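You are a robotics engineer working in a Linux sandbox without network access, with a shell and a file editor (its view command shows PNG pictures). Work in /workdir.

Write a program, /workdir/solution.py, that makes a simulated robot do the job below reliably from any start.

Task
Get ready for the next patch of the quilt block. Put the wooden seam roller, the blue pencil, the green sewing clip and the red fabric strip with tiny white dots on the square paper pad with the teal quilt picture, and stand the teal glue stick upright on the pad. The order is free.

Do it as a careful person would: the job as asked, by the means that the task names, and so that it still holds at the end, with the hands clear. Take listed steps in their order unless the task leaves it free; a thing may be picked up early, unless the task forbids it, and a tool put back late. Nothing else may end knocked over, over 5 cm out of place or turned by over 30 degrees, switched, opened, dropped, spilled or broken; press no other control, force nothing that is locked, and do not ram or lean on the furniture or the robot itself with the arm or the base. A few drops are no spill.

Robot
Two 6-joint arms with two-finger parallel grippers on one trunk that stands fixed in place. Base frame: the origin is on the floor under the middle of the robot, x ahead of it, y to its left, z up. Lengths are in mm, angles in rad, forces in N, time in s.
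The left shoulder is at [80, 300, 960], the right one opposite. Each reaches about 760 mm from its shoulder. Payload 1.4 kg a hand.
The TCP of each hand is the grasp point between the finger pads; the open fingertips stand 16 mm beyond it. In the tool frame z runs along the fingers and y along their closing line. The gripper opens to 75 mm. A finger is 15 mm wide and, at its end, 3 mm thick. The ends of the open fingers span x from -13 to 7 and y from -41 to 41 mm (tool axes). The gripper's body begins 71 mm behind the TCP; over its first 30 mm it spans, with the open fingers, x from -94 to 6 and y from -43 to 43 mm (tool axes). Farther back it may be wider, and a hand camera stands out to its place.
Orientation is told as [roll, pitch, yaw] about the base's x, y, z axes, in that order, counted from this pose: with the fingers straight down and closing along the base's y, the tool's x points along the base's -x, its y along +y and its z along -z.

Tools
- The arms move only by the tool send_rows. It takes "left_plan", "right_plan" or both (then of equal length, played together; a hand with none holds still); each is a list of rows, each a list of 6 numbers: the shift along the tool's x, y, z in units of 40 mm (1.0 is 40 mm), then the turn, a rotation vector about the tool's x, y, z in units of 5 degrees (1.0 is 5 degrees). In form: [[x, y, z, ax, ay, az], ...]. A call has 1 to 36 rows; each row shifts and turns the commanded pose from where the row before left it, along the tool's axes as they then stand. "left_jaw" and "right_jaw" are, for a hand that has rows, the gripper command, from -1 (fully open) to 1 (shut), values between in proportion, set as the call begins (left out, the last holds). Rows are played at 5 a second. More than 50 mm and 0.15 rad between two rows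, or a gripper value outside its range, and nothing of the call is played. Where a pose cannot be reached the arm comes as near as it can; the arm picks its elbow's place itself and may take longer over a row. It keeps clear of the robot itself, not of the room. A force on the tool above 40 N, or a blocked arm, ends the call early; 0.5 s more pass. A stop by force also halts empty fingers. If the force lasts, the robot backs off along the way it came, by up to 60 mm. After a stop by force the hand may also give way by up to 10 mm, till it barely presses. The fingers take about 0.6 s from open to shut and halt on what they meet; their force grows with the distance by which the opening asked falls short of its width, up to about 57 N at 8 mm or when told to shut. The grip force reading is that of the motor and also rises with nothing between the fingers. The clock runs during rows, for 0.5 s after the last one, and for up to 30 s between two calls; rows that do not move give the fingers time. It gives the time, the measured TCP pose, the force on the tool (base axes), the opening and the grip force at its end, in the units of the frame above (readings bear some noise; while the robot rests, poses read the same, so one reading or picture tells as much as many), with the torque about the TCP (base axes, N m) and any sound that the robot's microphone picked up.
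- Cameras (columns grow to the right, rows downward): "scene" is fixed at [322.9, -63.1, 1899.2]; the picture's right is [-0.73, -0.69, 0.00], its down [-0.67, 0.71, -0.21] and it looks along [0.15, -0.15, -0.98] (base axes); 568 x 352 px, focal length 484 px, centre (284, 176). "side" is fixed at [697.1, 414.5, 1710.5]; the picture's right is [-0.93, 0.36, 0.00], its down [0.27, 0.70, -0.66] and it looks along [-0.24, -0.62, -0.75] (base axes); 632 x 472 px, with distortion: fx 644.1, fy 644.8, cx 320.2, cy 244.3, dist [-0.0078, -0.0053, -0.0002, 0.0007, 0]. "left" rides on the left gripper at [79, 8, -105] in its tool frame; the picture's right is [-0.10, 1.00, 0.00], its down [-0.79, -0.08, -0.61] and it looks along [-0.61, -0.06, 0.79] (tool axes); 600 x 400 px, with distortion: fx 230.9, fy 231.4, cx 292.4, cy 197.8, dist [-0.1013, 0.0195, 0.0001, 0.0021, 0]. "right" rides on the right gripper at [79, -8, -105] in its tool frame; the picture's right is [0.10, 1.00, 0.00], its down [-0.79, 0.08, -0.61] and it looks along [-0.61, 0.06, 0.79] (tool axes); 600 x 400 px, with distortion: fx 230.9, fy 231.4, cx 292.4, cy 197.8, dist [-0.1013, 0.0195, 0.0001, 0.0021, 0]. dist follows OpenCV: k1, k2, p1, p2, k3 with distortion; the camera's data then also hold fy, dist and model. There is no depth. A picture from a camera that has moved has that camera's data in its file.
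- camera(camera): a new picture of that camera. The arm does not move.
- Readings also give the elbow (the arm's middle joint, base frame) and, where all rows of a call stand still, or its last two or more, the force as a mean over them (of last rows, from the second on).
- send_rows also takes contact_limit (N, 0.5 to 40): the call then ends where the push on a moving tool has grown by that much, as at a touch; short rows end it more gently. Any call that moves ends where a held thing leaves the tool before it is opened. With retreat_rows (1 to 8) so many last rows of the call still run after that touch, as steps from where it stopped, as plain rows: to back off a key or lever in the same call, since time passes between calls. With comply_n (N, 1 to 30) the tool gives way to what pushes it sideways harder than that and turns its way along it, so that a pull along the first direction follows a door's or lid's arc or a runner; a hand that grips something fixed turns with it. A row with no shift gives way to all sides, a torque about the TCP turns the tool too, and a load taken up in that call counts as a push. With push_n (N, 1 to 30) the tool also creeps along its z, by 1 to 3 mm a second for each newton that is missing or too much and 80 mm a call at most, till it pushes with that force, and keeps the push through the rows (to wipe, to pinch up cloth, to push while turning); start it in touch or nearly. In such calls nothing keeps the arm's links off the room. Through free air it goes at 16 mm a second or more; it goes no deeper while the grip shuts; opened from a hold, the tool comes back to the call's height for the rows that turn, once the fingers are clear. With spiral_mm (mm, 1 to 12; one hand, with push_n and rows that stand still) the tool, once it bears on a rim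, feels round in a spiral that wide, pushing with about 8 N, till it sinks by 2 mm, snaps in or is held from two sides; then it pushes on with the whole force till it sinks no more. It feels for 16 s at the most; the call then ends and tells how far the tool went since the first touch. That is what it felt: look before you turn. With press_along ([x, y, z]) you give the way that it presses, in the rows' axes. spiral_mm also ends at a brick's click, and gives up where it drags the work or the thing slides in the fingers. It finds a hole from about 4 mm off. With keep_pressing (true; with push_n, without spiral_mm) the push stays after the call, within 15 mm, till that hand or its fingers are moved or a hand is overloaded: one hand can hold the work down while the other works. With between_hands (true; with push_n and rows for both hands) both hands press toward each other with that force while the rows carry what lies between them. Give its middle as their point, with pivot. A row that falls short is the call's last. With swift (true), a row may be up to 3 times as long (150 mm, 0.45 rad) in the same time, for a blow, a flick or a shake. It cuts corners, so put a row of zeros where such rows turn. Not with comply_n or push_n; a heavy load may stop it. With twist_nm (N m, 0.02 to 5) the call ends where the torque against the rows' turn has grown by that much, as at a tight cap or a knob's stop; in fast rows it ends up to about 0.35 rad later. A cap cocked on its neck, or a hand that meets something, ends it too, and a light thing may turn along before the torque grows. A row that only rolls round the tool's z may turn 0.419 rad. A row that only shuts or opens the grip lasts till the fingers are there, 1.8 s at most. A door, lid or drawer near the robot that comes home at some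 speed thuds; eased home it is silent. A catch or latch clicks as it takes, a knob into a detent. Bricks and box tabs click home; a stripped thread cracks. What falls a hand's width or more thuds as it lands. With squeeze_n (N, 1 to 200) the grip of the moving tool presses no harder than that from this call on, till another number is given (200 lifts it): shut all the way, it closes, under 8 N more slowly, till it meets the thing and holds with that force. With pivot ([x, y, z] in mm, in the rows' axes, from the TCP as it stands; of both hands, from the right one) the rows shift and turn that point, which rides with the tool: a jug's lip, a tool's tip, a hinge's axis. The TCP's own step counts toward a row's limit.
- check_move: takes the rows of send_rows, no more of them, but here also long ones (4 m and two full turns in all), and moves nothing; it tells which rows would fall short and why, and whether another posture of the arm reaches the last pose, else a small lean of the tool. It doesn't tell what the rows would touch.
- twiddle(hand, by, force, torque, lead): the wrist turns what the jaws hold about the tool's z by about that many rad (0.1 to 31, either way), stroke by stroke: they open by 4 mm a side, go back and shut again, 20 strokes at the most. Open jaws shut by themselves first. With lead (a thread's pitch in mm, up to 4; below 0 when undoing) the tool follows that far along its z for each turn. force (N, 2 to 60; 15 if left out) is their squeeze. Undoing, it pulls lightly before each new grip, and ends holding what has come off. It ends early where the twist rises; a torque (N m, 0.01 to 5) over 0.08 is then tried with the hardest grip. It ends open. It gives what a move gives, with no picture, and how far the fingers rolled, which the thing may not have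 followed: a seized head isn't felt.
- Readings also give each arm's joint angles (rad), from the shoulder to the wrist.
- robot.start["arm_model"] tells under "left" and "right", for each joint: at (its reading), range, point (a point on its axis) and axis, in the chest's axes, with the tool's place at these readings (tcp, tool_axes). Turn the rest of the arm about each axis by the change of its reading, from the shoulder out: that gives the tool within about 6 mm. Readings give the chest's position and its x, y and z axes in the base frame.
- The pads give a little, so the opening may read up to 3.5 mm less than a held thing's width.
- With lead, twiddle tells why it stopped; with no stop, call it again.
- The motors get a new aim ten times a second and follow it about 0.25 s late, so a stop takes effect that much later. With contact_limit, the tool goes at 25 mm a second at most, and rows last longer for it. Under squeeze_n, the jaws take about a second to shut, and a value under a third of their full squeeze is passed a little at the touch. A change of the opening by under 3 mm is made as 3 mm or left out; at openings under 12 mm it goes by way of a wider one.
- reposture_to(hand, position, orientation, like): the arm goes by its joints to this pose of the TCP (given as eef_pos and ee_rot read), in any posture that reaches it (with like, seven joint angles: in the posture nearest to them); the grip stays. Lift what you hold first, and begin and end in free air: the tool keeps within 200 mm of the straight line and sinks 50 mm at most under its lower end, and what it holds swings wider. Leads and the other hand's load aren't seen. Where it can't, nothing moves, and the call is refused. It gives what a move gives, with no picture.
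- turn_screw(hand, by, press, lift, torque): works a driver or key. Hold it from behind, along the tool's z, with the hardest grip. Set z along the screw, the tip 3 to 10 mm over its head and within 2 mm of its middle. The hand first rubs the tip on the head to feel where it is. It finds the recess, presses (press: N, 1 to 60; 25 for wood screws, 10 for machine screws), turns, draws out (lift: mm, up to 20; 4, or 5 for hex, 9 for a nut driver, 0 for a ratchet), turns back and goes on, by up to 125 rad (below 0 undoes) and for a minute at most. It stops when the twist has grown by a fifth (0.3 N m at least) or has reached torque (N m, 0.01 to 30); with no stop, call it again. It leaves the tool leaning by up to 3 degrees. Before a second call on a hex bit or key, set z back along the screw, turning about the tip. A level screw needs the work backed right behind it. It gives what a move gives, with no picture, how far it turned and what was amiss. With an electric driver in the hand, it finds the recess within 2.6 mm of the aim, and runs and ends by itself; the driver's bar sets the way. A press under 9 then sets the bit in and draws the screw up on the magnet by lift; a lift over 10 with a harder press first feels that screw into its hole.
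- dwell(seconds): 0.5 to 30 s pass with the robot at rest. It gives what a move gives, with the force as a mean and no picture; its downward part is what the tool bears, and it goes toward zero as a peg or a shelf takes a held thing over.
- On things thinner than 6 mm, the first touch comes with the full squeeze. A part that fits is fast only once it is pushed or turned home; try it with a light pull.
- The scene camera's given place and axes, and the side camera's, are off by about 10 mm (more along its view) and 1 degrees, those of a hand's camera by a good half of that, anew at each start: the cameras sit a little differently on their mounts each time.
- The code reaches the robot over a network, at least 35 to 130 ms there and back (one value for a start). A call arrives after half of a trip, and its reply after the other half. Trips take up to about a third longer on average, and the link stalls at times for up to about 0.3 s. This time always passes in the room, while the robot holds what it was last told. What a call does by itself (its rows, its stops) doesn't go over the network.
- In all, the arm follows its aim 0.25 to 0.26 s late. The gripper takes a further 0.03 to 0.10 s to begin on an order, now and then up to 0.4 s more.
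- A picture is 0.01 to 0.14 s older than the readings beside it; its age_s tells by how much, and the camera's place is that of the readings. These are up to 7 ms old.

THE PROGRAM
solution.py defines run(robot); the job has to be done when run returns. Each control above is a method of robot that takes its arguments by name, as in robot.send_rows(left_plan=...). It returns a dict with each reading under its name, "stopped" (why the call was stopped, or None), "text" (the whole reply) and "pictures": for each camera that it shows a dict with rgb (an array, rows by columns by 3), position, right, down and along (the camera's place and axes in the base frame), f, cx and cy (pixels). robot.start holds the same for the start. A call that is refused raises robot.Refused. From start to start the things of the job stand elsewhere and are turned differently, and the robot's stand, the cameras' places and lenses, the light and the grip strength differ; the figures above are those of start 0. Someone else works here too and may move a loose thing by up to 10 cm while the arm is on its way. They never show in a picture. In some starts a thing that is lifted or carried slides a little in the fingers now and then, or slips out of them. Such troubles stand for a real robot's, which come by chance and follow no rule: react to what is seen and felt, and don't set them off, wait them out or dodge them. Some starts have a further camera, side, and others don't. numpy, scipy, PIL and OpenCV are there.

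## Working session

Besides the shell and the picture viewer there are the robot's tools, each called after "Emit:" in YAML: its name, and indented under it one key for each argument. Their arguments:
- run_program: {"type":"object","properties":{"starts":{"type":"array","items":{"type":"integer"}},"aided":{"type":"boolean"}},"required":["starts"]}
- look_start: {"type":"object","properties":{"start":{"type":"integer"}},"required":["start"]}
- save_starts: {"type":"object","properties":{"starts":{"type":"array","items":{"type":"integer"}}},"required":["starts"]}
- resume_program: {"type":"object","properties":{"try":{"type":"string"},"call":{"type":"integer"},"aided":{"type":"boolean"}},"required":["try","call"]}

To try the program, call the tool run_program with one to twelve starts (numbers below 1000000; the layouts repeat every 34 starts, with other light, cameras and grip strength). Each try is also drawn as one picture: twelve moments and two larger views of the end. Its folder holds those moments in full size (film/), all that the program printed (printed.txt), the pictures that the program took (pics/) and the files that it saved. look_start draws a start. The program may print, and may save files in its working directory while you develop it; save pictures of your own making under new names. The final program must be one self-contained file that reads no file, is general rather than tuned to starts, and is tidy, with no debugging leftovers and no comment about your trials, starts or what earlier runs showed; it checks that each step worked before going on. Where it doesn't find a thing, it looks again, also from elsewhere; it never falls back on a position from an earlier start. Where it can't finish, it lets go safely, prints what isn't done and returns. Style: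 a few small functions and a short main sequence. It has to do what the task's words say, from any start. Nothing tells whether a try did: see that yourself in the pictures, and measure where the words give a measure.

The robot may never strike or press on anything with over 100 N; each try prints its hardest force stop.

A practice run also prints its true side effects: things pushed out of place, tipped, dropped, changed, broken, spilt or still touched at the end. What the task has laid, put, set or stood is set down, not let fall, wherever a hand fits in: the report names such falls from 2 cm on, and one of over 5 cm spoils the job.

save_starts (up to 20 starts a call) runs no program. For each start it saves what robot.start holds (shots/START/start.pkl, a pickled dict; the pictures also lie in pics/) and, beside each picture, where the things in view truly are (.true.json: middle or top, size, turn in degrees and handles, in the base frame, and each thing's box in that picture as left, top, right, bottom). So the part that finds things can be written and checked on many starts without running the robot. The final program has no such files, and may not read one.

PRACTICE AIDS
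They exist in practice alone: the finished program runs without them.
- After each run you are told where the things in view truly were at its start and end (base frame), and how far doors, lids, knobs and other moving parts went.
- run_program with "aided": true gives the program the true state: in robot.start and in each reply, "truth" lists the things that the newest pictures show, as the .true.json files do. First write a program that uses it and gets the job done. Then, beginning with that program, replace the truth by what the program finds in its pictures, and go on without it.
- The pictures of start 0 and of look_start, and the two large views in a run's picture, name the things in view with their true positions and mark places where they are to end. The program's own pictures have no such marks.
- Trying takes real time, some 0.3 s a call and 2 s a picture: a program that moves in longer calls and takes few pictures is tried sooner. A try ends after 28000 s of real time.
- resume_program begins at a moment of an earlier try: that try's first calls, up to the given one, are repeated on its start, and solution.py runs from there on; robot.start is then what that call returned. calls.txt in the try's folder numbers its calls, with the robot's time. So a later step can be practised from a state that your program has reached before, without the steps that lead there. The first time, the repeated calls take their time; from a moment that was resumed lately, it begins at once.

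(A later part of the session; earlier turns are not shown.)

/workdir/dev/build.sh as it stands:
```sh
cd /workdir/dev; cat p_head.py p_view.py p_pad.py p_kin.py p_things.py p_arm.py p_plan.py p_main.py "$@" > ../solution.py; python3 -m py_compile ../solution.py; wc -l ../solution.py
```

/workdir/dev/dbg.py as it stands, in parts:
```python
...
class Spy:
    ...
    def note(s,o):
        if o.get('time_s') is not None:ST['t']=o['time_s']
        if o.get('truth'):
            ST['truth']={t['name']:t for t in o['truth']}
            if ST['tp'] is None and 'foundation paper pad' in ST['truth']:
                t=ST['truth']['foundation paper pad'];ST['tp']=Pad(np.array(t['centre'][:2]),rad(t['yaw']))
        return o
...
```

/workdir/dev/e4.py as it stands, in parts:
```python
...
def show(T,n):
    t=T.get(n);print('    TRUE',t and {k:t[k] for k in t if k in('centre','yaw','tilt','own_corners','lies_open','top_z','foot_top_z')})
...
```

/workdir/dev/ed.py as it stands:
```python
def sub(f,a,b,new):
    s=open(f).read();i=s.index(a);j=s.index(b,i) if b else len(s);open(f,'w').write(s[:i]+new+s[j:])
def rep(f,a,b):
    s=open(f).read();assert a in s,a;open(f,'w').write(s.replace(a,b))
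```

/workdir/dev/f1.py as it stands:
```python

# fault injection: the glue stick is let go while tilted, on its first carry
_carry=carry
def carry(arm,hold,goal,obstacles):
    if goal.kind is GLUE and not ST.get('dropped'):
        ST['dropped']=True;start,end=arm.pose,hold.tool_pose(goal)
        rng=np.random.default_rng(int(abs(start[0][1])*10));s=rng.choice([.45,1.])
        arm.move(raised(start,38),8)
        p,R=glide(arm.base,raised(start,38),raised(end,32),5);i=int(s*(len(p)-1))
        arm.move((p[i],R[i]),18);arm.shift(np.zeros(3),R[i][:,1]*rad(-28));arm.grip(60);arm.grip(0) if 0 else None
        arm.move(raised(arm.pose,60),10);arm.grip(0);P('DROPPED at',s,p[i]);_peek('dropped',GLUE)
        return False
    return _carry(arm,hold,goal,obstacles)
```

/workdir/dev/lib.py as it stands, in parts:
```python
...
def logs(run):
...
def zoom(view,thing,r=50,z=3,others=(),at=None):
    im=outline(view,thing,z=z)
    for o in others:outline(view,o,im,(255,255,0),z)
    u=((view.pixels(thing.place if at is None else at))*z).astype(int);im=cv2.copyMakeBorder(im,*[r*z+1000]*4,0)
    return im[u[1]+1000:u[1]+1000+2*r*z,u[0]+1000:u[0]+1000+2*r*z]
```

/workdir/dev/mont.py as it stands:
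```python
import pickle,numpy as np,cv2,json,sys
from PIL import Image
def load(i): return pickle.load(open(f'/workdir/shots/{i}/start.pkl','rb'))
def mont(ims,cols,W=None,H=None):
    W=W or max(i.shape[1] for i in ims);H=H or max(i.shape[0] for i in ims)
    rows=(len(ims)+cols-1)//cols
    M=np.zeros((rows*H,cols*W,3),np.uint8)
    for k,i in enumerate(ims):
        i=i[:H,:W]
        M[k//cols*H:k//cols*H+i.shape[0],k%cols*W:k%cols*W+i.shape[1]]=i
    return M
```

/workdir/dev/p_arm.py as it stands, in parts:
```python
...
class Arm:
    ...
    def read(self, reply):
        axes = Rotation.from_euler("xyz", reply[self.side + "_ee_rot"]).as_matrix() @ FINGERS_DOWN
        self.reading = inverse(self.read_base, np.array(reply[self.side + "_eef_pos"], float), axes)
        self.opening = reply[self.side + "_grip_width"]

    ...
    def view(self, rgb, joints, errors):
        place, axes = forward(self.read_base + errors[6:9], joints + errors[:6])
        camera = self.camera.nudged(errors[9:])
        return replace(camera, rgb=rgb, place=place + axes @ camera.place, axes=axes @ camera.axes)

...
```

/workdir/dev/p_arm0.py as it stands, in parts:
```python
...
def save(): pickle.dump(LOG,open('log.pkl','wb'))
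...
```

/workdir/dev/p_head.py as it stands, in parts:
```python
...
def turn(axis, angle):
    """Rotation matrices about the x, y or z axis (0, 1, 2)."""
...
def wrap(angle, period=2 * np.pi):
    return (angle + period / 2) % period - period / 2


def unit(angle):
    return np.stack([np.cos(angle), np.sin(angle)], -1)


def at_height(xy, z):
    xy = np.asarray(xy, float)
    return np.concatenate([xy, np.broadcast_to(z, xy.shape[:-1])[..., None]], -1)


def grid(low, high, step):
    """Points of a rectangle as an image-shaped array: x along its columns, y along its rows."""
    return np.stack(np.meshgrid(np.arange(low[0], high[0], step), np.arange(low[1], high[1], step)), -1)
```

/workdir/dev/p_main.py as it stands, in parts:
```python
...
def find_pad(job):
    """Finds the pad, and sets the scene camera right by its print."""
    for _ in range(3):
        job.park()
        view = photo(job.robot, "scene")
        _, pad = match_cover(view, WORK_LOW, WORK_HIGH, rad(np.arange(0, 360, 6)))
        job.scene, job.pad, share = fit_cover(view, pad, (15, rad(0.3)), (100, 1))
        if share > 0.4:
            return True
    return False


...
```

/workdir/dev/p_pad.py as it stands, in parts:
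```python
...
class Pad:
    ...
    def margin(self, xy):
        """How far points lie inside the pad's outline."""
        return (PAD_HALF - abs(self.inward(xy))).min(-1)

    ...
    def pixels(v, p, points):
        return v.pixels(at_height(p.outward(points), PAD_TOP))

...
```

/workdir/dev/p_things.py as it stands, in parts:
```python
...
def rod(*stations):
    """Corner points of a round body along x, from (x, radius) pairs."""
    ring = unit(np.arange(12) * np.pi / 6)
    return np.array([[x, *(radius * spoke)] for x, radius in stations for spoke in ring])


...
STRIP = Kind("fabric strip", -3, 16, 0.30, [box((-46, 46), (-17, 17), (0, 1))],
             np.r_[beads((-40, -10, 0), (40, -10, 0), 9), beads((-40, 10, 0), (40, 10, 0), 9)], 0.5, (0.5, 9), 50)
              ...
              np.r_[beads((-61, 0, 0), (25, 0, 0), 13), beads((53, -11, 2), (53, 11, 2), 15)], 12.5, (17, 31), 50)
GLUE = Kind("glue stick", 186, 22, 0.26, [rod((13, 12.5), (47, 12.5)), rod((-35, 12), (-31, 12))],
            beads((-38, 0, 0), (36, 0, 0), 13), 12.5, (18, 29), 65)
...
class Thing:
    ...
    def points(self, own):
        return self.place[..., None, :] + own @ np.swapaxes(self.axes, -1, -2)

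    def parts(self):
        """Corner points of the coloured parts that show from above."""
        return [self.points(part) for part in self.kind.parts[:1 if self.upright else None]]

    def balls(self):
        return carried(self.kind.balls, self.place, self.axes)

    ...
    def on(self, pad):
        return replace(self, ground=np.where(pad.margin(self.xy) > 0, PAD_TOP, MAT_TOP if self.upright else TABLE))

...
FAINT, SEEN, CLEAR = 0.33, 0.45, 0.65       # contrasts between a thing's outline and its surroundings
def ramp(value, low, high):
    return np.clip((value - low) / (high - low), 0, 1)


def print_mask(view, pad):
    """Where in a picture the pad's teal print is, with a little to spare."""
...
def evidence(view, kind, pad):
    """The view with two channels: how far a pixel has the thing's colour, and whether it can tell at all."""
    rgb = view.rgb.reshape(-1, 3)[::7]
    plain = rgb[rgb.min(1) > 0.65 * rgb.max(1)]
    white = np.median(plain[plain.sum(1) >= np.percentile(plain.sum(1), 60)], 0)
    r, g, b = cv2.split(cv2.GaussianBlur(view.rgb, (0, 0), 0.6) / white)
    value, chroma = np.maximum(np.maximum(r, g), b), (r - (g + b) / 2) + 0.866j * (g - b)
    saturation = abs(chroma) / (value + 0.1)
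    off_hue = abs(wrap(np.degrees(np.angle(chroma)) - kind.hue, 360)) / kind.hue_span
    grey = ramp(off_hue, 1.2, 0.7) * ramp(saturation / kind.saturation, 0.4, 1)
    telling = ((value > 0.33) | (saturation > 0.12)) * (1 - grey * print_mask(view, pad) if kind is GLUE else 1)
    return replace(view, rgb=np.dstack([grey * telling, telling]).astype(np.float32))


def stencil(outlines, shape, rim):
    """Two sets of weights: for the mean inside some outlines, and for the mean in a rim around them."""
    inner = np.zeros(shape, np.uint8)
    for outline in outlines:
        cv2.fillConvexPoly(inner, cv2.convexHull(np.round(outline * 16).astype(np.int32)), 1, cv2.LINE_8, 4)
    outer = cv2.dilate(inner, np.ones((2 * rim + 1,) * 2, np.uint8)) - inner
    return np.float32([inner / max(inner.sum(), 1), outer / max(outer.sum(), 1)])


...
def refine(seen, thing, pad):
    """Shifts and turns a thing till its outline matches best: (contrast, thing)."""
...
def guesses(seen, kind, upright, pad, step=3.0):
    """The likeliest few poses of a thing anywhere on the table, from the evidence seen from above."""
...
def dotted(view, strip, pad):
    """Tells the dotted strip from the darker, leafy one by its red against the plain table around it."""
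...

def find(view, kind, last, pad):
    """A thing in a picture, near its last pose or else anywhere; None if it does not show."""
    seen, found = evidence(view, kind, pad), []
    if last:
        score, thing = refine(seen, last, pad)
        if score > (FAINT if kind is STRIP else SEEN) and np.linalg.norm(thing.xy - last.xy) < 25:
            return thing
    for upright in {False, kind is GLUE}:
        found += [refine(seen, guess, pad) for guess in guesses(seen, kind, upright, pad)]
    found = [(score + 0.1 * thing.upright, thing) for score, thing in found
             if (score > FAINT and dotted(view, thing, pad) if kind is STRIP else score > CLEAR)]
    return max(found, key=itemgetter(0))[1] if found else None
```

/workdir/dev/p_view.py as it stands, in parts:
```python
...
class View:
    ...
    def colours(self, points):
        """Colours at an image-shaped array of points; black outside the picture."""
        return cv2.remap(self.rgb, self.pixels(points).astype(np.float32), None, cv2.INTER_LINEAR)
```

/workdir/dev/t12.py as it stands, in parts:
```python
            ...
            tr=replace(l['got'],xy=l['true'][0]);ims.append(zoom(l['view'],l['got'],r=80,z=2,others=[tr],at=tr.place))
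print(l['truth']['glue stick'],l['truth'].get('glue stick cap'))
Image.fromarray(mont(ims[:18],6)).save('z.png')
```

```bash
cd /workdir/runs; for s in 16 7 0; do echo == $s; sed -n '/DROPPED/,$p' 013_start$s/dbg.txt | grep -v -E "scene (clip|pencil)|touch err" | cut -c1-165 | head -24; done; grep -h -E "pick w (0|1)\." 013_start*/dbg.txt | cut -c1-60
```

```text
== 16
 335.3 DROPPED at 1.0 [522.5 -14.9 990.2]
 335.3   dropped TRUE [503.4 -31.5] -67 {'tilt': 90, 'foot_top_z': [903.0, 936.0]} INHAND [ -29.6  -10.7 -108.8]
 342.9   find#24 hand stick: NONE true (array([503.4, -31.5]), np.float64(293.0), 919.0, 90) <<<<
 350.5   find#-1 scene stick: NONE true (array([503.4, -31.5]), np.float64(293.0), 919.0, 90) <<<<
 357.2   find#26 hand stick: NONE true (array([503.4, -31.5]), np.float64(293.0), 919.0, 90) <<<<
 361.6   find#27 hand stick: NONE true (array([503.4, -31.5]), np.float64(293.0), 919.0, 90) <<<<
 369.1   find#28 hand stick: NONE true (array([503.4, -31.5]), np.float64(293.0), 919.0, 90) <<<<
 373.5   find#29 hand stick: NONE true (array([503.4, -31.5]), np.float64(293.0), 919.0, 90) <<<<
 375.8   find#30 hand stick: NONE true (array([503.4, -31.5]), np.float64(293.0), 919.0, 90) <<<<
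 378.5   find#31 hand stick: NONE true (array([503.4, -31.5]), np.float64(293.0), 919.0, 90) <<<<
 388.9   find#32 hand stick: NONE true (array([503.4, -31.5]), np.float64(293.0), 919.0, 90) <<<<
 398.6   find#33 hand stick: NONE true (array([503.4, -31.5]), np.float64(293.0), 919.0, 90) <<<<
 407.8   find#34 hand stick: NONE true (array([503.4, -31.5]), np.float64(293.0), 919.0, 90) <<<<
 416.7   find#35 hand stick: NONE true (array([503.4, -31.5]), np.float64(293.0), 919.0, 90) <<<<
 419.0   find#36 hand stick: NONE true (array([503.4, -31.5]), np.float64(293.0), 919.0, 90) <<<<
 426.8   find#37 hand stick: NONE true (array([503.4, -31.5]), np.float64(293.0), 919.0, 90) <<<<
 429.1   find#38 hand stick: NONE true (array([503.4, -31.5]), np.float64(293.0), 919.0, 90) <<<<
 436.3   find#39 hand stick: NONE true (array([503.4, -31.5]), np.float64(293.0), 919.0, 90) <<<<
 438.6   find#40 hand stick: NONE true (array([503.4, -31.5]), np.float64(293.0), 919.0, 90) <<<<
 444.5   find#41 hand stick: NONE true (array([503.4, -31.5]), np.float64(293.0), 919.0, 90) <<<<
 446.6   find#42 hand stick: NONE true (array([503.4, -31.5]), np.float64(293.0), 919.0, 90) <<<<
 449.3   find#-1 scene stick: NONE true (array([503.4, -31.5]), np.float64(293.0), 919.0, 90) <<<<
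 455.2   find#44 hand stick: NONE true (array([503.4, -31.5]), np.float64(293.0), 919.0, 90) <<<<
 457.5   find#45 hand stick: NONE true (array([503.4, -31.5]), np.float64(293.0), 919.0, 90) <<<<
== 7
 353.7 DROPPED at 1.0 [477.7 119.4 992.4]
 353.7   dropped TRUE [469.8 120.3] -104 {'tilt': 77, 'foot_top_z': [902.0, 953.0]} INHAND [  -8.6   -2.8 -109. ]
 360.9   find#26 hand stick: [415.6 136.3]  -18 c0.93 m-16 err [ -2.4 -56.5] 86 <<<<
 366.9   find#-1 scene stick: [409.4 146.4]  -10 c0.55 m-24 err [-10.8 -65. ] -86 <<<<
 366.9 PLAN glue stick left tilt 5 lean -0 skew 24 [409.4 146.4] -> [368.9 327.3] -96 m-122
 373.9   find#28 hand stick: [418.6 144.6]  -20 c0.51 m-14 err [-11.2 -55.5] 84 <<<<
 379.2   find#-1 scene stick: [409.  146.7]  -11 c0.55 m-25 err [-10.9 -65.4] -88 <<<<
 379.2 PLAN glue stick right tilt -35 lean 0 skew 0 [409.  146.7] -> [384.8 -99.2] 104 m-199
 393.3   find#30 hand stick: [399.7 150.6]  -16 c0.71 m-35 err [-12.5 -75.4] 88 <<<<
 404.1   find#-1 scene stick: [409.5 148.9]  -13 c0.55 m-25 err [-13.3 -65.4] -89 <<<<
 404.1 PLAN glue stick right tilt -35 lean -0 skew 0 [409.5 148.9] -> [ 353.1 -118.9] 99 m-226
 418.3   find#32 hand stick: [401.9 154. ]  -25 c0.74 m-32 err [-16.3 -74. ] 79 <<<<
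 429.1   find#-1 scene stick: [409.7 148.5]  -13 c0.55 m-24 err [-12.8 -65.2] -89 <<<<
 429.1 PLAN glue stick right tilt -35 lean 0 skew 0 [409.7 148.5] -> [366.5 -41.6] 106 m-146
 443.2   find#34 hand stick: [398.9 145.9]   -9 c0.72 m-34 err [ -7.8 -75. ] -85 <<<<
 448.9   find#35 hand stick: [416.6 135.8]  -15 c0.74 m-15 err [ -2.2 -55.4] 89 <<<<
 461.9   find#-1 scene stick: [409.2 146.9]  -11 c0.55 m-24 err [-11.2 -65.2] -88 <<<<
 461.9 PLAN glue stick right tilt -35 lean 0 skew 0 [409.2 146.9] -> [385.6 -79.6] 105 m-179
 476.1   find#37 hand stick: [401.6 152.5]  -21 c0.73 m-33 err [-14.8 -74. ] 83 <<<<
 486.9   find#-1 scene stick: [409.6 147.5]  -11 c0.55 m-24 err [-11.9 -65. ] -88 <<<<
 486.9 PLAN glue stick right tilt -35 lean 0 skew 0 [409.6 147.5] -> [398.9 -35.2] 111 m-131
 501.1   find#39 hand stick: [400.7 152.2]  -20 c0.73 m-34 err [-14.3 -74.8] 84 <<<<
 512.0   find#-1 scene stick: [411.4 152.5]  -22 c0.54 m-23 err [-17.2 -64.4] 82 <<<<
 512.0   find#-1 scene stick: [411.1 151.6]  -19 c0.54 m-23 err [-16.2 -64.5] 85 <<<<
== 0
 373.7 DROPPED at 1.0 [ 469.  -124.3  994. ]
 373.7   dropped TRUE [ 446.4 -126.2] -88 {'tilt': 91, 'foot_top_z': [904.0, 934.0]} INHAND [ -27.4    0.9 -118.6]
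 381.4   find#30 hand stick: [ 383. -128.]   -1 c0.93 m-107 err [ -0.3 -63.4] 87 <<<<
 387.2   find#-1 scene stick: [ 378.  -127.9]    1 c0.79 m-112 err [ -0.6 -68.4] 89 <<<<
 387.2 PLAN glue stick right tilt 10 lean 0 skew 0 [ 378.  -127.9] -> [ 419.  -354.9] -103 m-181
 393.8   find#32 hand stick: [ 382.  -125.8]    0 c0.64 m-108 err [ -2.6 -64.4] 88 <<<<
 397.2   find#33 hand stick: [ 381.9 -126.8]   -4 c0.59 m-108 err [ -1.6 -64.5] 84 <<<<
 404.6   pick w 23.4 57.2 [ 0.3 -0.   0.9]
 418.7   carried True w 23.2 over [ 1.   0.4 58.1]
 418.7   carried TRUE [ 408.8 -414.8] 168 {'tilt': 90, 'foot_top_z': [962.0, 992.0]} INHAND [61.3  2.4  6.4]
 431.5   find#35 hand stick: [ 427.4 -349.7] -106 c0.64 m-176 err [ -0.2 -67.1] 88 <<<<
 434.9   find#-1 scene stick: [ 427.2 -350.7] -105 c0.72 m-177 err [ -0.2 -66.1] 89 <<<<
 434.9 PLAN glue stick right tilt -25 lean 0 skew 0 [ 427.2 -350.7] -> [ 466.2 -124.3] 1 m14
 439.4   find#37 hand stick: [ 427.4 -349.7] -106 c0.64 m-176 err [ -0.2 -67.1] 88 <<<<
 444.3   find#38 hand stick: [ 426.9 -350.7] -111 c0.75 m-176 err [  0. -66.] 83 <<<<
 451.2   pick w 23.9 57.0 [-2.6  0.   4.6]
 470.3   carried True w 23.9 over [ 0.5 -2.9 73.6]
 470.3   carried TRUE [ 469.4 -126.9] -92 {'tilt': 180, 'foot_top_z': [1055.0, 1136.0]} INHAND [ 2.9  0.4 64.8]
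 489.1   find#40 hand stick: NONE true (array([ 469.3, -121.9]), np.float64(268.0), 964.0, 180) <<<<
 494.9   find#-1 scene stick: NONE true (array([ 469.3, -121.9]), np.float64(268.0), 964.0, 180) <<<<
 499.7   find#42 hand stick: NONE true (array([ 469.3, -121.9]), np.float64(268.0), 964.0, 180) <<<<
 503.9   find#43 hand stick: NONE true (array([ 469.3, -121.9]), np.float64(268.0), 964.0, 180) <<<<
 511.3   find#44 hand stick: NONE true (array([ 469.3, -121.9]), np.float64(268.0), 964.0, 180) <<<<
 515.5   find#45 hand stick: NONE true (array([ 469.3, -121.9]), np.float64(268.0), 964.0, 180) <<<<
 115.6   pick w 1.5 57.1 [ 5.4 -0.  -0.7]
 127.8   pick w 1.3 56.1 [ 8.8  0.  -1. ]
 179.4   pick w 1.4 56.1 [2.9 0.  0.8]
 419.3   pick w 0.0 43.0 None
 517.1   pick w 0.0 43.3 None
 123.6   pick w 1.6 54.9 [ 8.   0.  -2.4]
 115.8   pick w 0.0 45.0 None
 149.0   pick w 1.6 58.8 [ 2.8  0.  -1.5]
 123.4   pick w 1.4 49.8 [12.1  0.  -3.1]
```

```bash
cd /workdir/dev;  export OMP_NUM_THREADS=1 OPENBLAS_NUM_THREADS=1; cat > t27.py <<'E'
from lib import *
ims=[]
for run in ['013_start16','013_start7','013_start0','013_start19']:
    L=logs(run);i=[k for k,l in enumerate(L) if l['tag']=='dropped'][0]
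    S=[l for l in L[i:] if l['tag']=='find' and l['kind']=='glue stick' and l['true']][:5]
    for l in S:ims.append(zoom(l['view'],l['got'],r=65,z=2,at=np.r_[l['true'][0],l['true'][2]['centre'][2]]))
    ims+=[ims[0]*0]*(5-len(S))
Image.fromarray(mont(ims,5)).save('z.png')
E
python3 t27.py
```

```text
(no output)
```

View /workdir/dev/z.png

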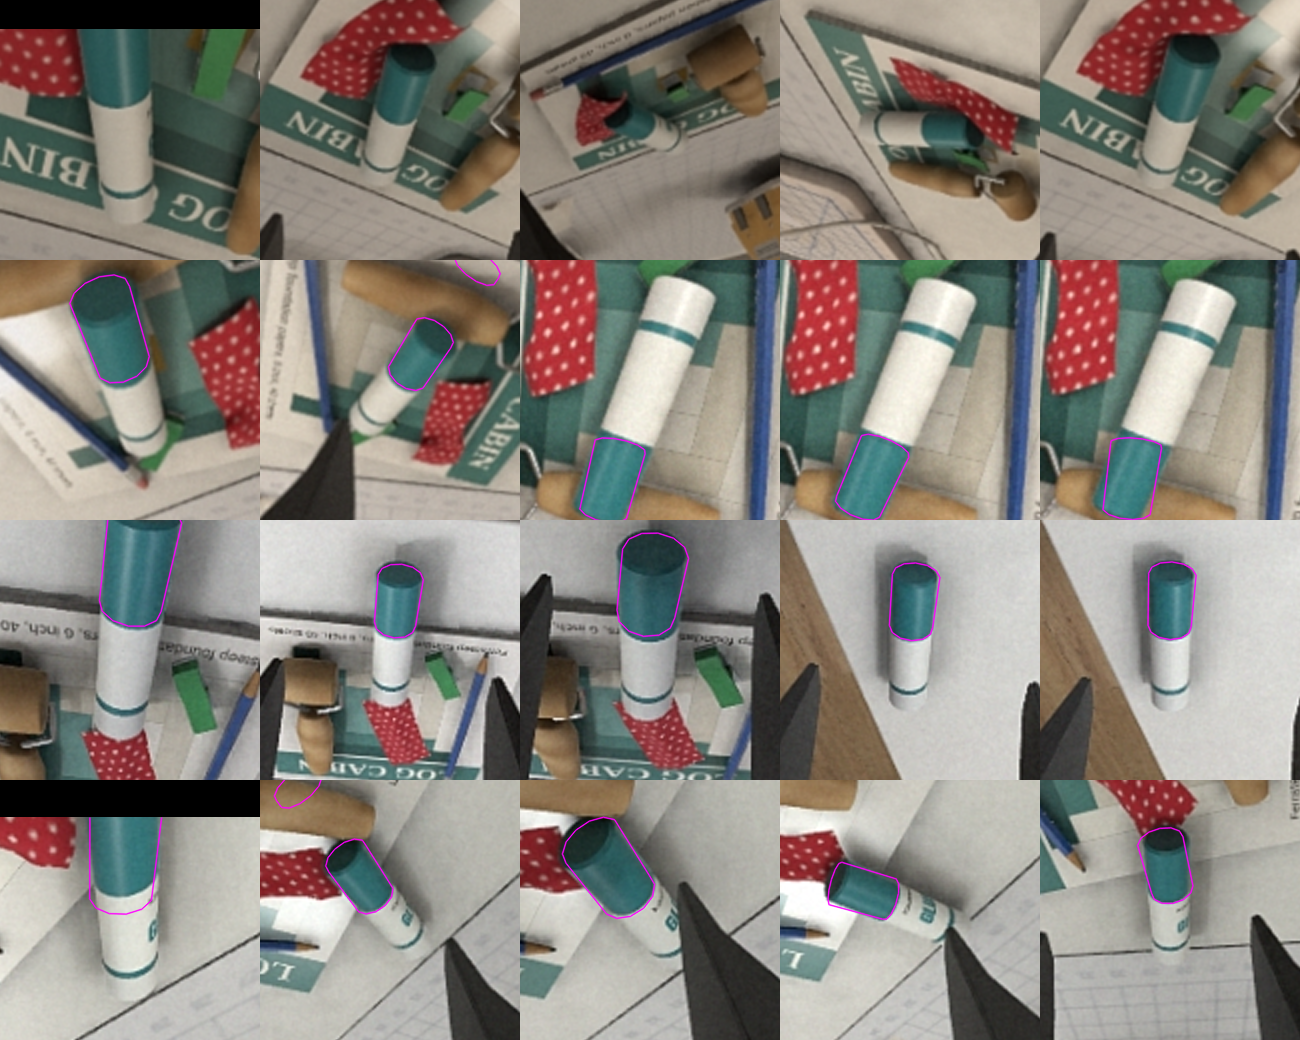

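```bash
cd /workdir/dev;  export OMP_NUM_THREADS=1 OPENBLAS_NUM_THREADS=1; cat > t28.py <<'E'
from lib import *
import glob
def hs(view):
    rgb = view.rgb.reshape(-1, 3)[::7]
    plain = rgb[rgb.min(1) > 0.65 * rgb.max(1)]
    white = np.median(plain[plain.sum(1) >= np.percentile(plain.sum(1), 60)], 0)
    r, g, b = cv2.split(cv2.GaussianBlur(view.rgb, (0, 0), 0.6) / white)
    value, chroma = np.maximum(np.maximum(r, g), b), (r - (g + b) / 2) + 0.866j * (g - b)
    return np.degrees(np.angle(chroma))%360,abs(chroma) / (value + 0.1)
for run in sorted(glob.glob('/workdir/runs/010_start*')+glob.glob('/workdir/runs/009_start*')):
    run=run.split('/')[-1];L=logs(run);out=[]
    G=[l for l in L if l['tag']=='find' and l['kind']=='glue stick' and l['got']]
    S=[l for l in L if l.get('scene')]
    for l,t in [(G[0],G[0]['got']),(G[-1],G[-1]['got']),(S[-1],G[-1]['got'])]:
        v=l['view'];h,s=hs(v);m=np.zeros(h.shape,np.uint8);cv2.fillConvexPoly(m,cv2.convexHull(v.pixels(t.parts()[0]).round().astype(np.int32)),1)
        pm=print_mask(v,l['pad'])&(cv2.dilate(m,np.ones((7,7)))==0)&(s>.15)&(abs(h-180)<30);m=(cv2.erode(m,np.ones((3,3)))>0)&(s>.15)
        f=lambda x:np.percentile(x,[10,50,90]).round().astype(int) if len(x) else None
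        out.append('cap %s print %s'%(f(h[m]),f(h[pm])))
    print(run[4:],' | '.join(out))
E
python3 t28.py
```

```text
start10 cap [183 185 187] print None | cap [181 184 189] print [176 180 185] | cap [179 186 190] print [172 176 180]
start11 cap [182 184 187] print [177 179 181] | cap [183 185 188] print [176 178 183] | cap [180 186 187] print [173 176 184]
start12 cap [181 183 187] print None | cap [180 184 188] print [171 176 181] | cap [182 186 188] print [175 178 181]
start3 cap [182 184 187] print None | cap [180 184 188] print [173 177 179] | cap [179 184 187] print [168 174 178]
start4 cap [182 183 186] print None | cap [180 183 187] print [174 177 180] | cap [181 185 187] print [170 174 184]
start6 cap [182 183 185] print None | cap [182 184 187] print [174 178 183] | cap [180 184 187] print [169 174 186]
start8 cap [182 185 187] print [178 181 184] | cap [182 185 188] print [175 179 184] | cap [182 185 187] print [170 175 181]
start9 cap [182 184 188] print [176 178 180] | cap [180 183 187] print [171 175 179] | cap [184 187 188] print [175 177 179]
start12 cap [180 183 186] print None | cap [183 185 187] print [171 177 185] | cap [180 188 196] print [175 178 181]
start13 cap [182 184 187] print None | cap [182 183 186] print [173 177 181] | cap [182 186 187] print [169 175 178]
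start14 cap [182 183 186] print None | cap [182 183 187] print [174 177 178] | cap [180 186 187] print [172 176 181]
start15 cap [182 184 186] print None | cap [181 185 187] print [175 178 182] | cap [179 185 187] print [170 176 191]
start17 cap [183 184 186] print None | cap [181 184 187] print [173 176 179] | cap [180 185 188] print [170 175 188]
start18 cap [181 183 186] print None | cap [182 184 187] print [173 177 182] | cap [183 187 188] print [174 177 180]
start3 cap [182 184 186] print None | cap [181 183 188] print [174 177 184] | cap [180 185 187] print [173 175 179]
start4 cap [183 184 187] print None | cap [181 184 188] print [174 178 181] | cap [183 185 186] print [170 174 184]
```

```bash
cd /workdir/dev;  export OMP_NUM_THREADS=1 OPENBLAS_NUM_THREADS=1; cat > t29.py <<'E'
from lib import *
import glob,sys
def ev(view, kind, pad,var):
    rgb = view.rgb.reshape(-1, 3)[::7]
    plain = rgb[rgb.min(1) > 0.65 * rgb.max(1)]
    white = np.median(plain[plain.sum(1) >= np.percentile(plain.sum(1), 60)], 0)
    r, g, b = cv2.split(cv2.GaussianBlur(view.rgb, (0, 0), 0.6) / white)
    value, chroma = np.maximum(np.maximum(r, g), b), (r - (g + b) / 2) + 0.866j * (g - b)
    saturation = abs(chroma) / (value + 0.1)
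    hue=wrap(np.degrees(np.angle(chroma)) - kind.hue, 360)
    grey = ramp(abs(hue)/kind.hue_span, 1.2, 0.7) * ramp(saturation / kind.saturation, 0.4, 1)
    telling = ((value > 0.33) | (saturation > 0.12))*1.0;pm=print_mask(view,pad)
    if var==0:telling*=1-grey*pm
    if var==1:grey*=1-pm*ramp(hue,-3.5,-7.5)
    if var==2:telling*=1-grey*pm*ramp(hue,-3,-6)
    if var==3:
        telling*=1-.7*grey*pm*ramp(hue,-3,-5);grey*=1-pm*ramp(hue,-4,-7)
    return replace(view, rgb=np.dstack([grey * telling, telling]).astype(np.float32))
GLUE.parts=GLUE.parts[:1]
res=[]
for run in sorted(glob.glob('/workdir/runs/010_start*')+glob.glob('/workdir/runs/013_start*'))[int(sys.argv[1])::2]:
    run=run.split('/')[-1];L=logs(run);tp=None;n=0
    for i,l in enumerate(L):
        if l['tag']!='find':continue
        g=l['kind']=='glue stick' and l['true'] and l['true'][2].get('tilt',0)<120
        if not g and (not l['scene'] and i%4 or 'DROPPED' in open(f'/workdir/runs/{run}/dbg.txt').read()):continue
        if g:
            n+=1
            if n>14:continue
        tr=l['truth'].get('glue stick cap');tpad=l['truth'].get('foundation paper pad')
        if not tpad:continue
        cap=tr and l['pad'].middle+np.array(tr['centre'][:2])-tpad['centre'][:2]
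        lying=tr and tr['centre'][2]<965
        for var in range(4):
            seen=ev(l['view'],GLUE,l['pad'],var);F=[]
            for up in(False,True):
                for q in guesses(seen,GLUE,up,l['pad']):
                    s,t=refine(seen,q,l['pad']);c=t.points(np.array([[30.,0,0]]))[0]
                    F.append((s,up,np.linalg.norm(c[:2]-cap) if tr else 999))
            res.append((run,i,var,bool(l['scene']),bool(g),bool(lying),bool(tr) and l['pad'].margin(cap)>0,F))
pickle.dump(res,open(f'r29_{sys.argv[1]}.pkl','wb'))
E
python3 t29.py 0 & python3 t29.py 1; wait; cat > t30.py <<'E'
import pickle,numpy as np
R=pickle.load(open('r29_0.pkl','rb'))+pickle.load(open('r29_1.pkl','rb'))
for var in range(4):
    print('var',var)
    for name,sel in(('hand up on',lambda r:not r[3] and r[4] and not r[5] and r[6]),('hand lying on',lambda r:not r[3] and r[4] and r[5] and r[6]),('scene on',lambda r:r[3] and r[6]),('scene off',lambda r:r[3] and not r[6])):
        S=[max([s for s,up,d in r[7] if d<20 and up!=r[5]],default=0) for r in R if r[2]==var and sel(r)];print('  ',name,len(S),np.percentile(S,[0,10,25,50]).round(2))
    for sc in(0,1):print('   false scene',sc,np.sort([max([s for s,up,d in r[7] if d>70],default=0) for r in R if r[2]==var and r[3]==sc])[::-1][:8].round(2))
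E
python3 t30.py
```

```text
var 0
   hand up on 17 [0.51 0.74 0.87 0.88]
   hand lying on 26 [0.   0.   0.   0.83]
   scene on 4 [0. 0. 0. 0.]
   scene off 54 [0. 0. 0. 0.]
   false scene 0 [0.85 0.82 0.8  0.7  0.67 0.67 0.66 0.66]
   false scene 1 [0.81 0.81 0.81 0.8  0.8  0.8  0.79 0.79]
var 1
   hand up on 17 [0.57 0.85 0.87 0.88]
   hand lying on 26 [0.52 0.68 0.76 0.85]
   scene on 4 [0.75 0.75 0.75 0.77]
   scene off 54 [0. 0. 0. 0.]
   false scene 0 [0.8  0.7  0.67 0.67 0.66 0.66 0.66 0.66]
   false scene 1 [0.81 0.81 0.81 0.8  0.8  0.8  0.79 0.79]
var 2
   hand up on 17 [0.62 0.85 0.87 0.88]
   hand lying on 26 [0.52 0.72 0.77 0.85]
   scene on 4 [0.8  0.8  0.8  0.82]
   scene off 54 [0. 0. 0. 0.]
   false scene 0 [0.8  0.7  0.67 0.67 0.66 0.66 0.66 0.66]
   false scene 1 [0.82 0.81 0.81 0.81 0.81 0.8  0.8  0.8 ]
var 3
   hand up on 17 [0.59 0.85 0.87 0.88]
   hand lying on 26 [0.52 0.73 0.79 0.87]
   scene on 4 [0.81 0.81 0.81 0.83]
   scene off 54 [0. 0. 0. 0.]
   false scene 0 [0.8  0.7  0.67 0.67 0.66 0.66 0.66 0.66]
   false scene 1 [0.81 0.81 0.81 0.81 0.8  0.8  0.8  0.8 ]
```

```bash
cd /workdir/dev;  export OMP_NUM_THREADS=1 OPENBLAS_NUM_THREADS=1; python3 - <<'E'
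from ed import *
sub('t29.py',"        tr=l['truth'].get('glue stick cap')","        for var in range(4)","""        if g:cap=l['true'][0];lying=l['true'][2]['tilt']>45
        else:
            G=[k for k in L if k.get('kind')=='glue stick' and k.get('true')];cap=G[0 if l['t']<G[0]['t'] else -1]['true'][0];lying=False
        tr=True
""")
rep('t29.py',"np.linalg.norm(c[:2]-cap) if tr else 999))","np.linalg.norm(c[:2]-cap)-30*lying,c.round()))")
rep('t29.py',"for var in range(4)","for var in (0,1,2)")
rep('t30.py',"s,up,d in","s,up,d,_ in");rep('t30.py',"range(4)","range(3)")
open('t30.py','a').write("\nfor s,r,f in sorted([(f[0],r,f) for r in R if r[2]==1 for f in r[7] if f[2]>70],key=lambda a:-a[0])[:14]:print(r[:2],r[3],'%.2f'%s,f[1],f[3])\n")
E
python3 t29.py 0 & python3 t29.py 1; wait; python3 t30.py
```

```text
var 0
   hand up on 17 [0.51 0.74 0.87 0.88]
   hand lying on 28 [0.   0.   0.17 0.9 ]
   scene on 16 [0.   0.   0.13 0.33]
   scene off 42 [0.69 0.7  0.72 0.73]
   false scene 0 [0.85 0.82 0.8  0.67 0.67 0.66 0.66 0.66]
   false scene 1 [0.38 0.38 0.38 0.36 0.32 0.3  0.3  0.28]
var 1
   hand up on 17 [0.57 0.85 0.87 0.88]
   hand lying on 28 [0.52 0.69 0.77 0.91]
   scene on 16 [0.64 0.65 0.67 0.69]
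   scene off 42 [0.69 0.7  0.72 0.73]
   false scene 0 [0.8  0.67 0.67 0.66 0.66 0.66 0.66 0.66]
   false scene 1 [0.36 0.34 0.3  0.29 0.28 0.28 0.28 0.27]
var 2
   hand up on 17 [0.62 0.85 0.87 0.88]
   hand lying on 28 [0.52 0.73 0.78 0.91]
   scene on 16 [0.65 0.69 0.74 0.76]
   scene off 42 [0.69 0.7  0.72 0.73]
   false scene 0 [0.8  0.67 0.67 0.66 0.66 0.66 0.66 0.66]
   false scene 1 [0.44 0.42 0.4  0.39 0.38 0.38 0.38 0.38]
('010_start12', 8) False 0.80 False [758. -42. 912.]
('010_start12', 8) False 0.75 False [748. -37. 912.]
('010_start12', 8) False 0.75 False [746. -38. 912.]
('010_start13', 22) False 0.67 False [647.  54. 912.]
('013_start16', 21) False 0.67 False [685.  28. 912.]
('013_start16', 21) False 0.66 False [685.  28. 912.]
('010_start15', 25) False 0.66 False [697. -57. 912.]
('010_start4', 28) False 0.66 False [539.  86. 912.]
('010_start14', 23) False 0.66 False [745. 235. 912.]
('010_start15', 25) False 0.66 False [697. -57. 912.]
('010_start14', 23) False 0.66 False [745. 235. 912.]
('010_start12', 24) False 0.66 False [674. -70. 912.]
('013_start2', 21) False 0.66 False [743. 260. 912.]
('013_start7', 24) False 0.66 False [690. 105. 912.]
```

```bash
cd /workdir/dev;  export OMP_NUM_THREADS=1 OPENBLAS_NUM_THREADS=1; python3 - <<'E'
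from ed import *
f='p_things.py'
rep(f,'[rod((13, 12.5), (47, 12.5)), rod((-35, 12), (-31, 12))],','[rod((13, 12.5), (47, 12.5))],')
sub(f,'    def parts(self):','    def balls(self):','''    def parts(self):
        return [self.points(part) for part in self.kind.parts]

''')
sub(f,'    off_hue = abs(','def stencil','''    off_hue = wrap(np.degrees(np.angle(chroma)) - kind.hue, 360)
    alike = ramp(abs(off_hue) / kind.hue_span, 1.2, 0.7) * ramp(saturation / kind.saturation, 0.4, 1)
    telling = 1.0 * ((value > 0.33) | (saturation > 0.12))
    if kind is GLUE:                            # the print is only a shade greener than the cap
        telling *= 1 - alike * print_mask(view, pad) * ramp(off_hue, -3, -6)
    return replace(view, rgb=np.dstack([alike * telling, telling]).astype(np.float32))


''')
E
cat > t31.py <<'E'
from lib import *
for run in ['013_start16','013_start7','013_start0','013_start19']:
    L=logs(run);i=[k for k,l in enumerate(L) if l['tag']=='dropped'][0]
    for l in [l for l in L[i:] if l['tag']=='find' and l['kind']=='glue stick' and l['true'] and 60<l['true'][2]['tilt']<120][:6]:
        t=find(l['view'],GLUE,None,l['pad'])
        if not t or t.upright:print(run,t and 'up');continue
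        if np.linalg.norm(t.xy-l['true'][0])>35:t=replace(t,xy=t.xy+60*unit(t.yaw),yaw=t.yaw+np.pi)
        seen=evidence(l['view'],GLUE,l['pad']);x=np.arange(-54,116,2.)
        v=seen.colours(t.points(np.c_[x,0*x,0*x+12.5])[None])[0,:,0]
        print(run[4:],(t.xy-l['true'][0])@turn(2,t.yaw)[:2,:2].round(),''.join(' .:-=+*#%@'[int(a*9.9)] for a in v))
E
python3 t31.py
```

```text
start16 [5.6  3.89]             *=                    @@@@@@@@@@@@@@                                     
start16 [5.06 5.69]                                   =@@@@@@@@@@@@@@@@@@@@@..-.:              .::    .: 
start16 [-17.79 -25.82]                ...  .:::.            =%@@@@@*:::. ::::::..:.      ..                 
start16 [-22.99  39.22]          .::...      .            .#@@@@@@*- .                                       
start16 [5.5 6. ]              .                    -@@@@@@@@@@@@@@@@@@@@%@*::              .::        
013_start16 None
start7 [-2.65  4.  ]                                 -@@@@@@@@@@@@@@@@@@@@@@@@@-                          
start7 [-4.52 -0.49]                                  =@@@@@@@@@@@@@@@@@@@*%@@.                           
start7 [13.9  -9.13]       .@                      @@@@@@@@@@@@@@@@@@@@@:                                 
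start7 [ 12.33 -10.73]        @%                     *@@@@@@@@@@@@@@@@@@@@.                                 
start7 [ 12.33 -10.73]        @#                     *@@@@@@@@@@@@@@@@@@@@                                  
start7 [-3.19  2.3 ]              @*                  %@@@@@@@@@@@@@@@@@@@#*+:                            
start0 [2.37 1.79]           =@-                     @@@@@@@@@@@@@@@@@@@@@#                             
start0 [ 4.38 -0.44]          .==                     =@@@@@@@@@@@@@@@@@@@@@@@@@*                         
start0 [4.38 3.02]         -#:                     #@@@@@@@@@@@@@@@@@@@@@@@@@@@@.                       
start0 [7.81 1.13]             +-                   .@@@@@@@@@@@@@@@@@@@@@@@@=                          
start0 [ 5.97 -5.06]              ::                   #@@@@@@@@@@@@@@@@@@@@@@@+                          
start0 [6.77 0.5 ]             +@                    @@@@@@@@@@@@@@@@@@@+                               
start19 [-0.21 -2.18]              :@.                 :@@@@@@@@@@@@@@                                     
start19 [1.11 2.57]               =-                  %@@@@@@@@@@@@@@@@@@@@@@*                           
start19 [0.75 1.59]               *=                 .@@@@@@@@@@@@@@@@@@@@%%#=                           
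start19 [2.38 4.85]                                   *@@@@@@@@@@@@@@@@@@*:                              
start19 [1.38 1.81]              :=.                  @@@@@@@@@@@@@@@@@@@%=--:                           
start19 [ 1.38 -1.11]               *:                 .@@@@@@@@@@@@@@@@@@@+=*++--                         
```

```bash
cd /workdir/dev;  export OMP_NUM_THREADS=1 OPENBLAS_NUM_THREADS=1; python3 - <<'E'
from ed import *
f='p_things.py'
sub(f,'def find(',None,'''def right_way(view, glue):
    """A toppled glue stick, turned about its cap if the thin teal band near its foot shows on the other side."""
    def band(thing):
        rgb = view.colours(thing.points(at_height(grid((-48, -6), (-14, 7), 2.0), 11)))
        teal = (rgb[..., 2] - rgb[..., 0]) / (rgb.sum(-1) + 90)
        return np.median((teal[:, 3:-3] - np.maximum(teal[:, :-6], teal[:, 6:])).max(1))

    turned = replace(glue, xy=glue.xy + 60 * unit(glue.yaw), yaw=glue.yaw + np.pi)
    return turned if band(turned) > band(glue) + 0.015 else glue


def find(view, kind, last, pad):
    """A thing in a picture, near its last pose or else anywhere; None if it does not show."""
    seen = evidence(view, kind, pad)
    score, thing = refine(seen, last, pad) if last else (0, None)
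    if score < (FAINT if kind is STRIP else SEEN) or np.linalg.norm(thing.xy - last.xy) > 25:
        found = [refine(seen, guess, pad) for up in {False, kind is GLUE} for guess in guesses(seen, kind, up, pad)]
        found = [(score + 0.1 * thing.upright, thing) for score, thing in found
                 if (score > FAINT and dotted(view, thing, pad) if kind is STRIP else score > CLEAR)]
        thing = max(found, key=itemgetter(0))[1] if found else None
    return right_way(view, thing).on(pad) if thing and kind is GLUE and not thing.upright else thing


''')
E
cat > t31.py <<'E'
from lib import *
for run in ['013_start16','013_start7','013_start0','013_start19']:
    L=logs(run);i=[k for k,l in enumerate(L) if l['tag']=='dropped'][0];o=[]
    for l in [l for l in L[i:] if l['tag']=='find' and l['kind']=='glue stick' and l['true'] and 60<l['true'][2]['tilt']<120][:12]:
        t=find(l['view'],GLUE,None,l['pad'])
        o.append('-' if not t else 'up' if t.upright else '%.0f/%.0f'%(np.linalg.norm(t.xy-l['true'][0]),np.degrees(wrap(t.yaw-l['true'][1]+np.pi/2,np.pi))))
    print(run,*o)
E
python3 t31.py; grep -h -A2 DROPPED ../runs/013_start[25]/dbg.txt | cut -c1-150
```

```text
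013_start16 7/3 8/-7 31/66 32/-59 8/-7 - 12/-11 15/4 37/-75 - 31/-45 40/-66
013_start7 5/-8 5/-15 17/-12 16/-7 16/-7 4/-8 16/-11 17/-7
013_start0 3/-2 4/-1 5/-3 8/-5 8/8 7/3
013_start19 2/-37 3/-39 2/-37 63/-17 2/-19 61/-16 7/-3 19/-3 - 19/8 5/0 9/-1
 319.9 DROPPED at 1.0 [458.7 191.7 992. ]
 319.9   dropped TRUE [444.8 185. ] -62 {'tilt': 91, 'foot_top_z': [906.0, 932.0]} INHAND [ -18.2   -2.6 -116.9]
 327.5   find#24 hand stick: [388.1 155.9]   28 c0.92 m-84 err [ -1.  -63.7] 90 <<<<
--
 353.7 DROPPED at 0.45 [ 562.  -144.4  990.2]
 353.7   dropped TRUE [ 600.6 -287.9] -75 {'tilt': 90, 'foot_top_z': [895.0, 930.0]} INHAND [ -33.7 -146.9 -125.9]
 361.5   find#28 hand stick: NONE true (array([ 600.6, -287.9]), np.float64(285.0), 912.0, 90) <<<<
```

```bash
cd /workdir/dev; sh build.sh dbg.py f1.py
```

```text
1243 ../solution.py
```

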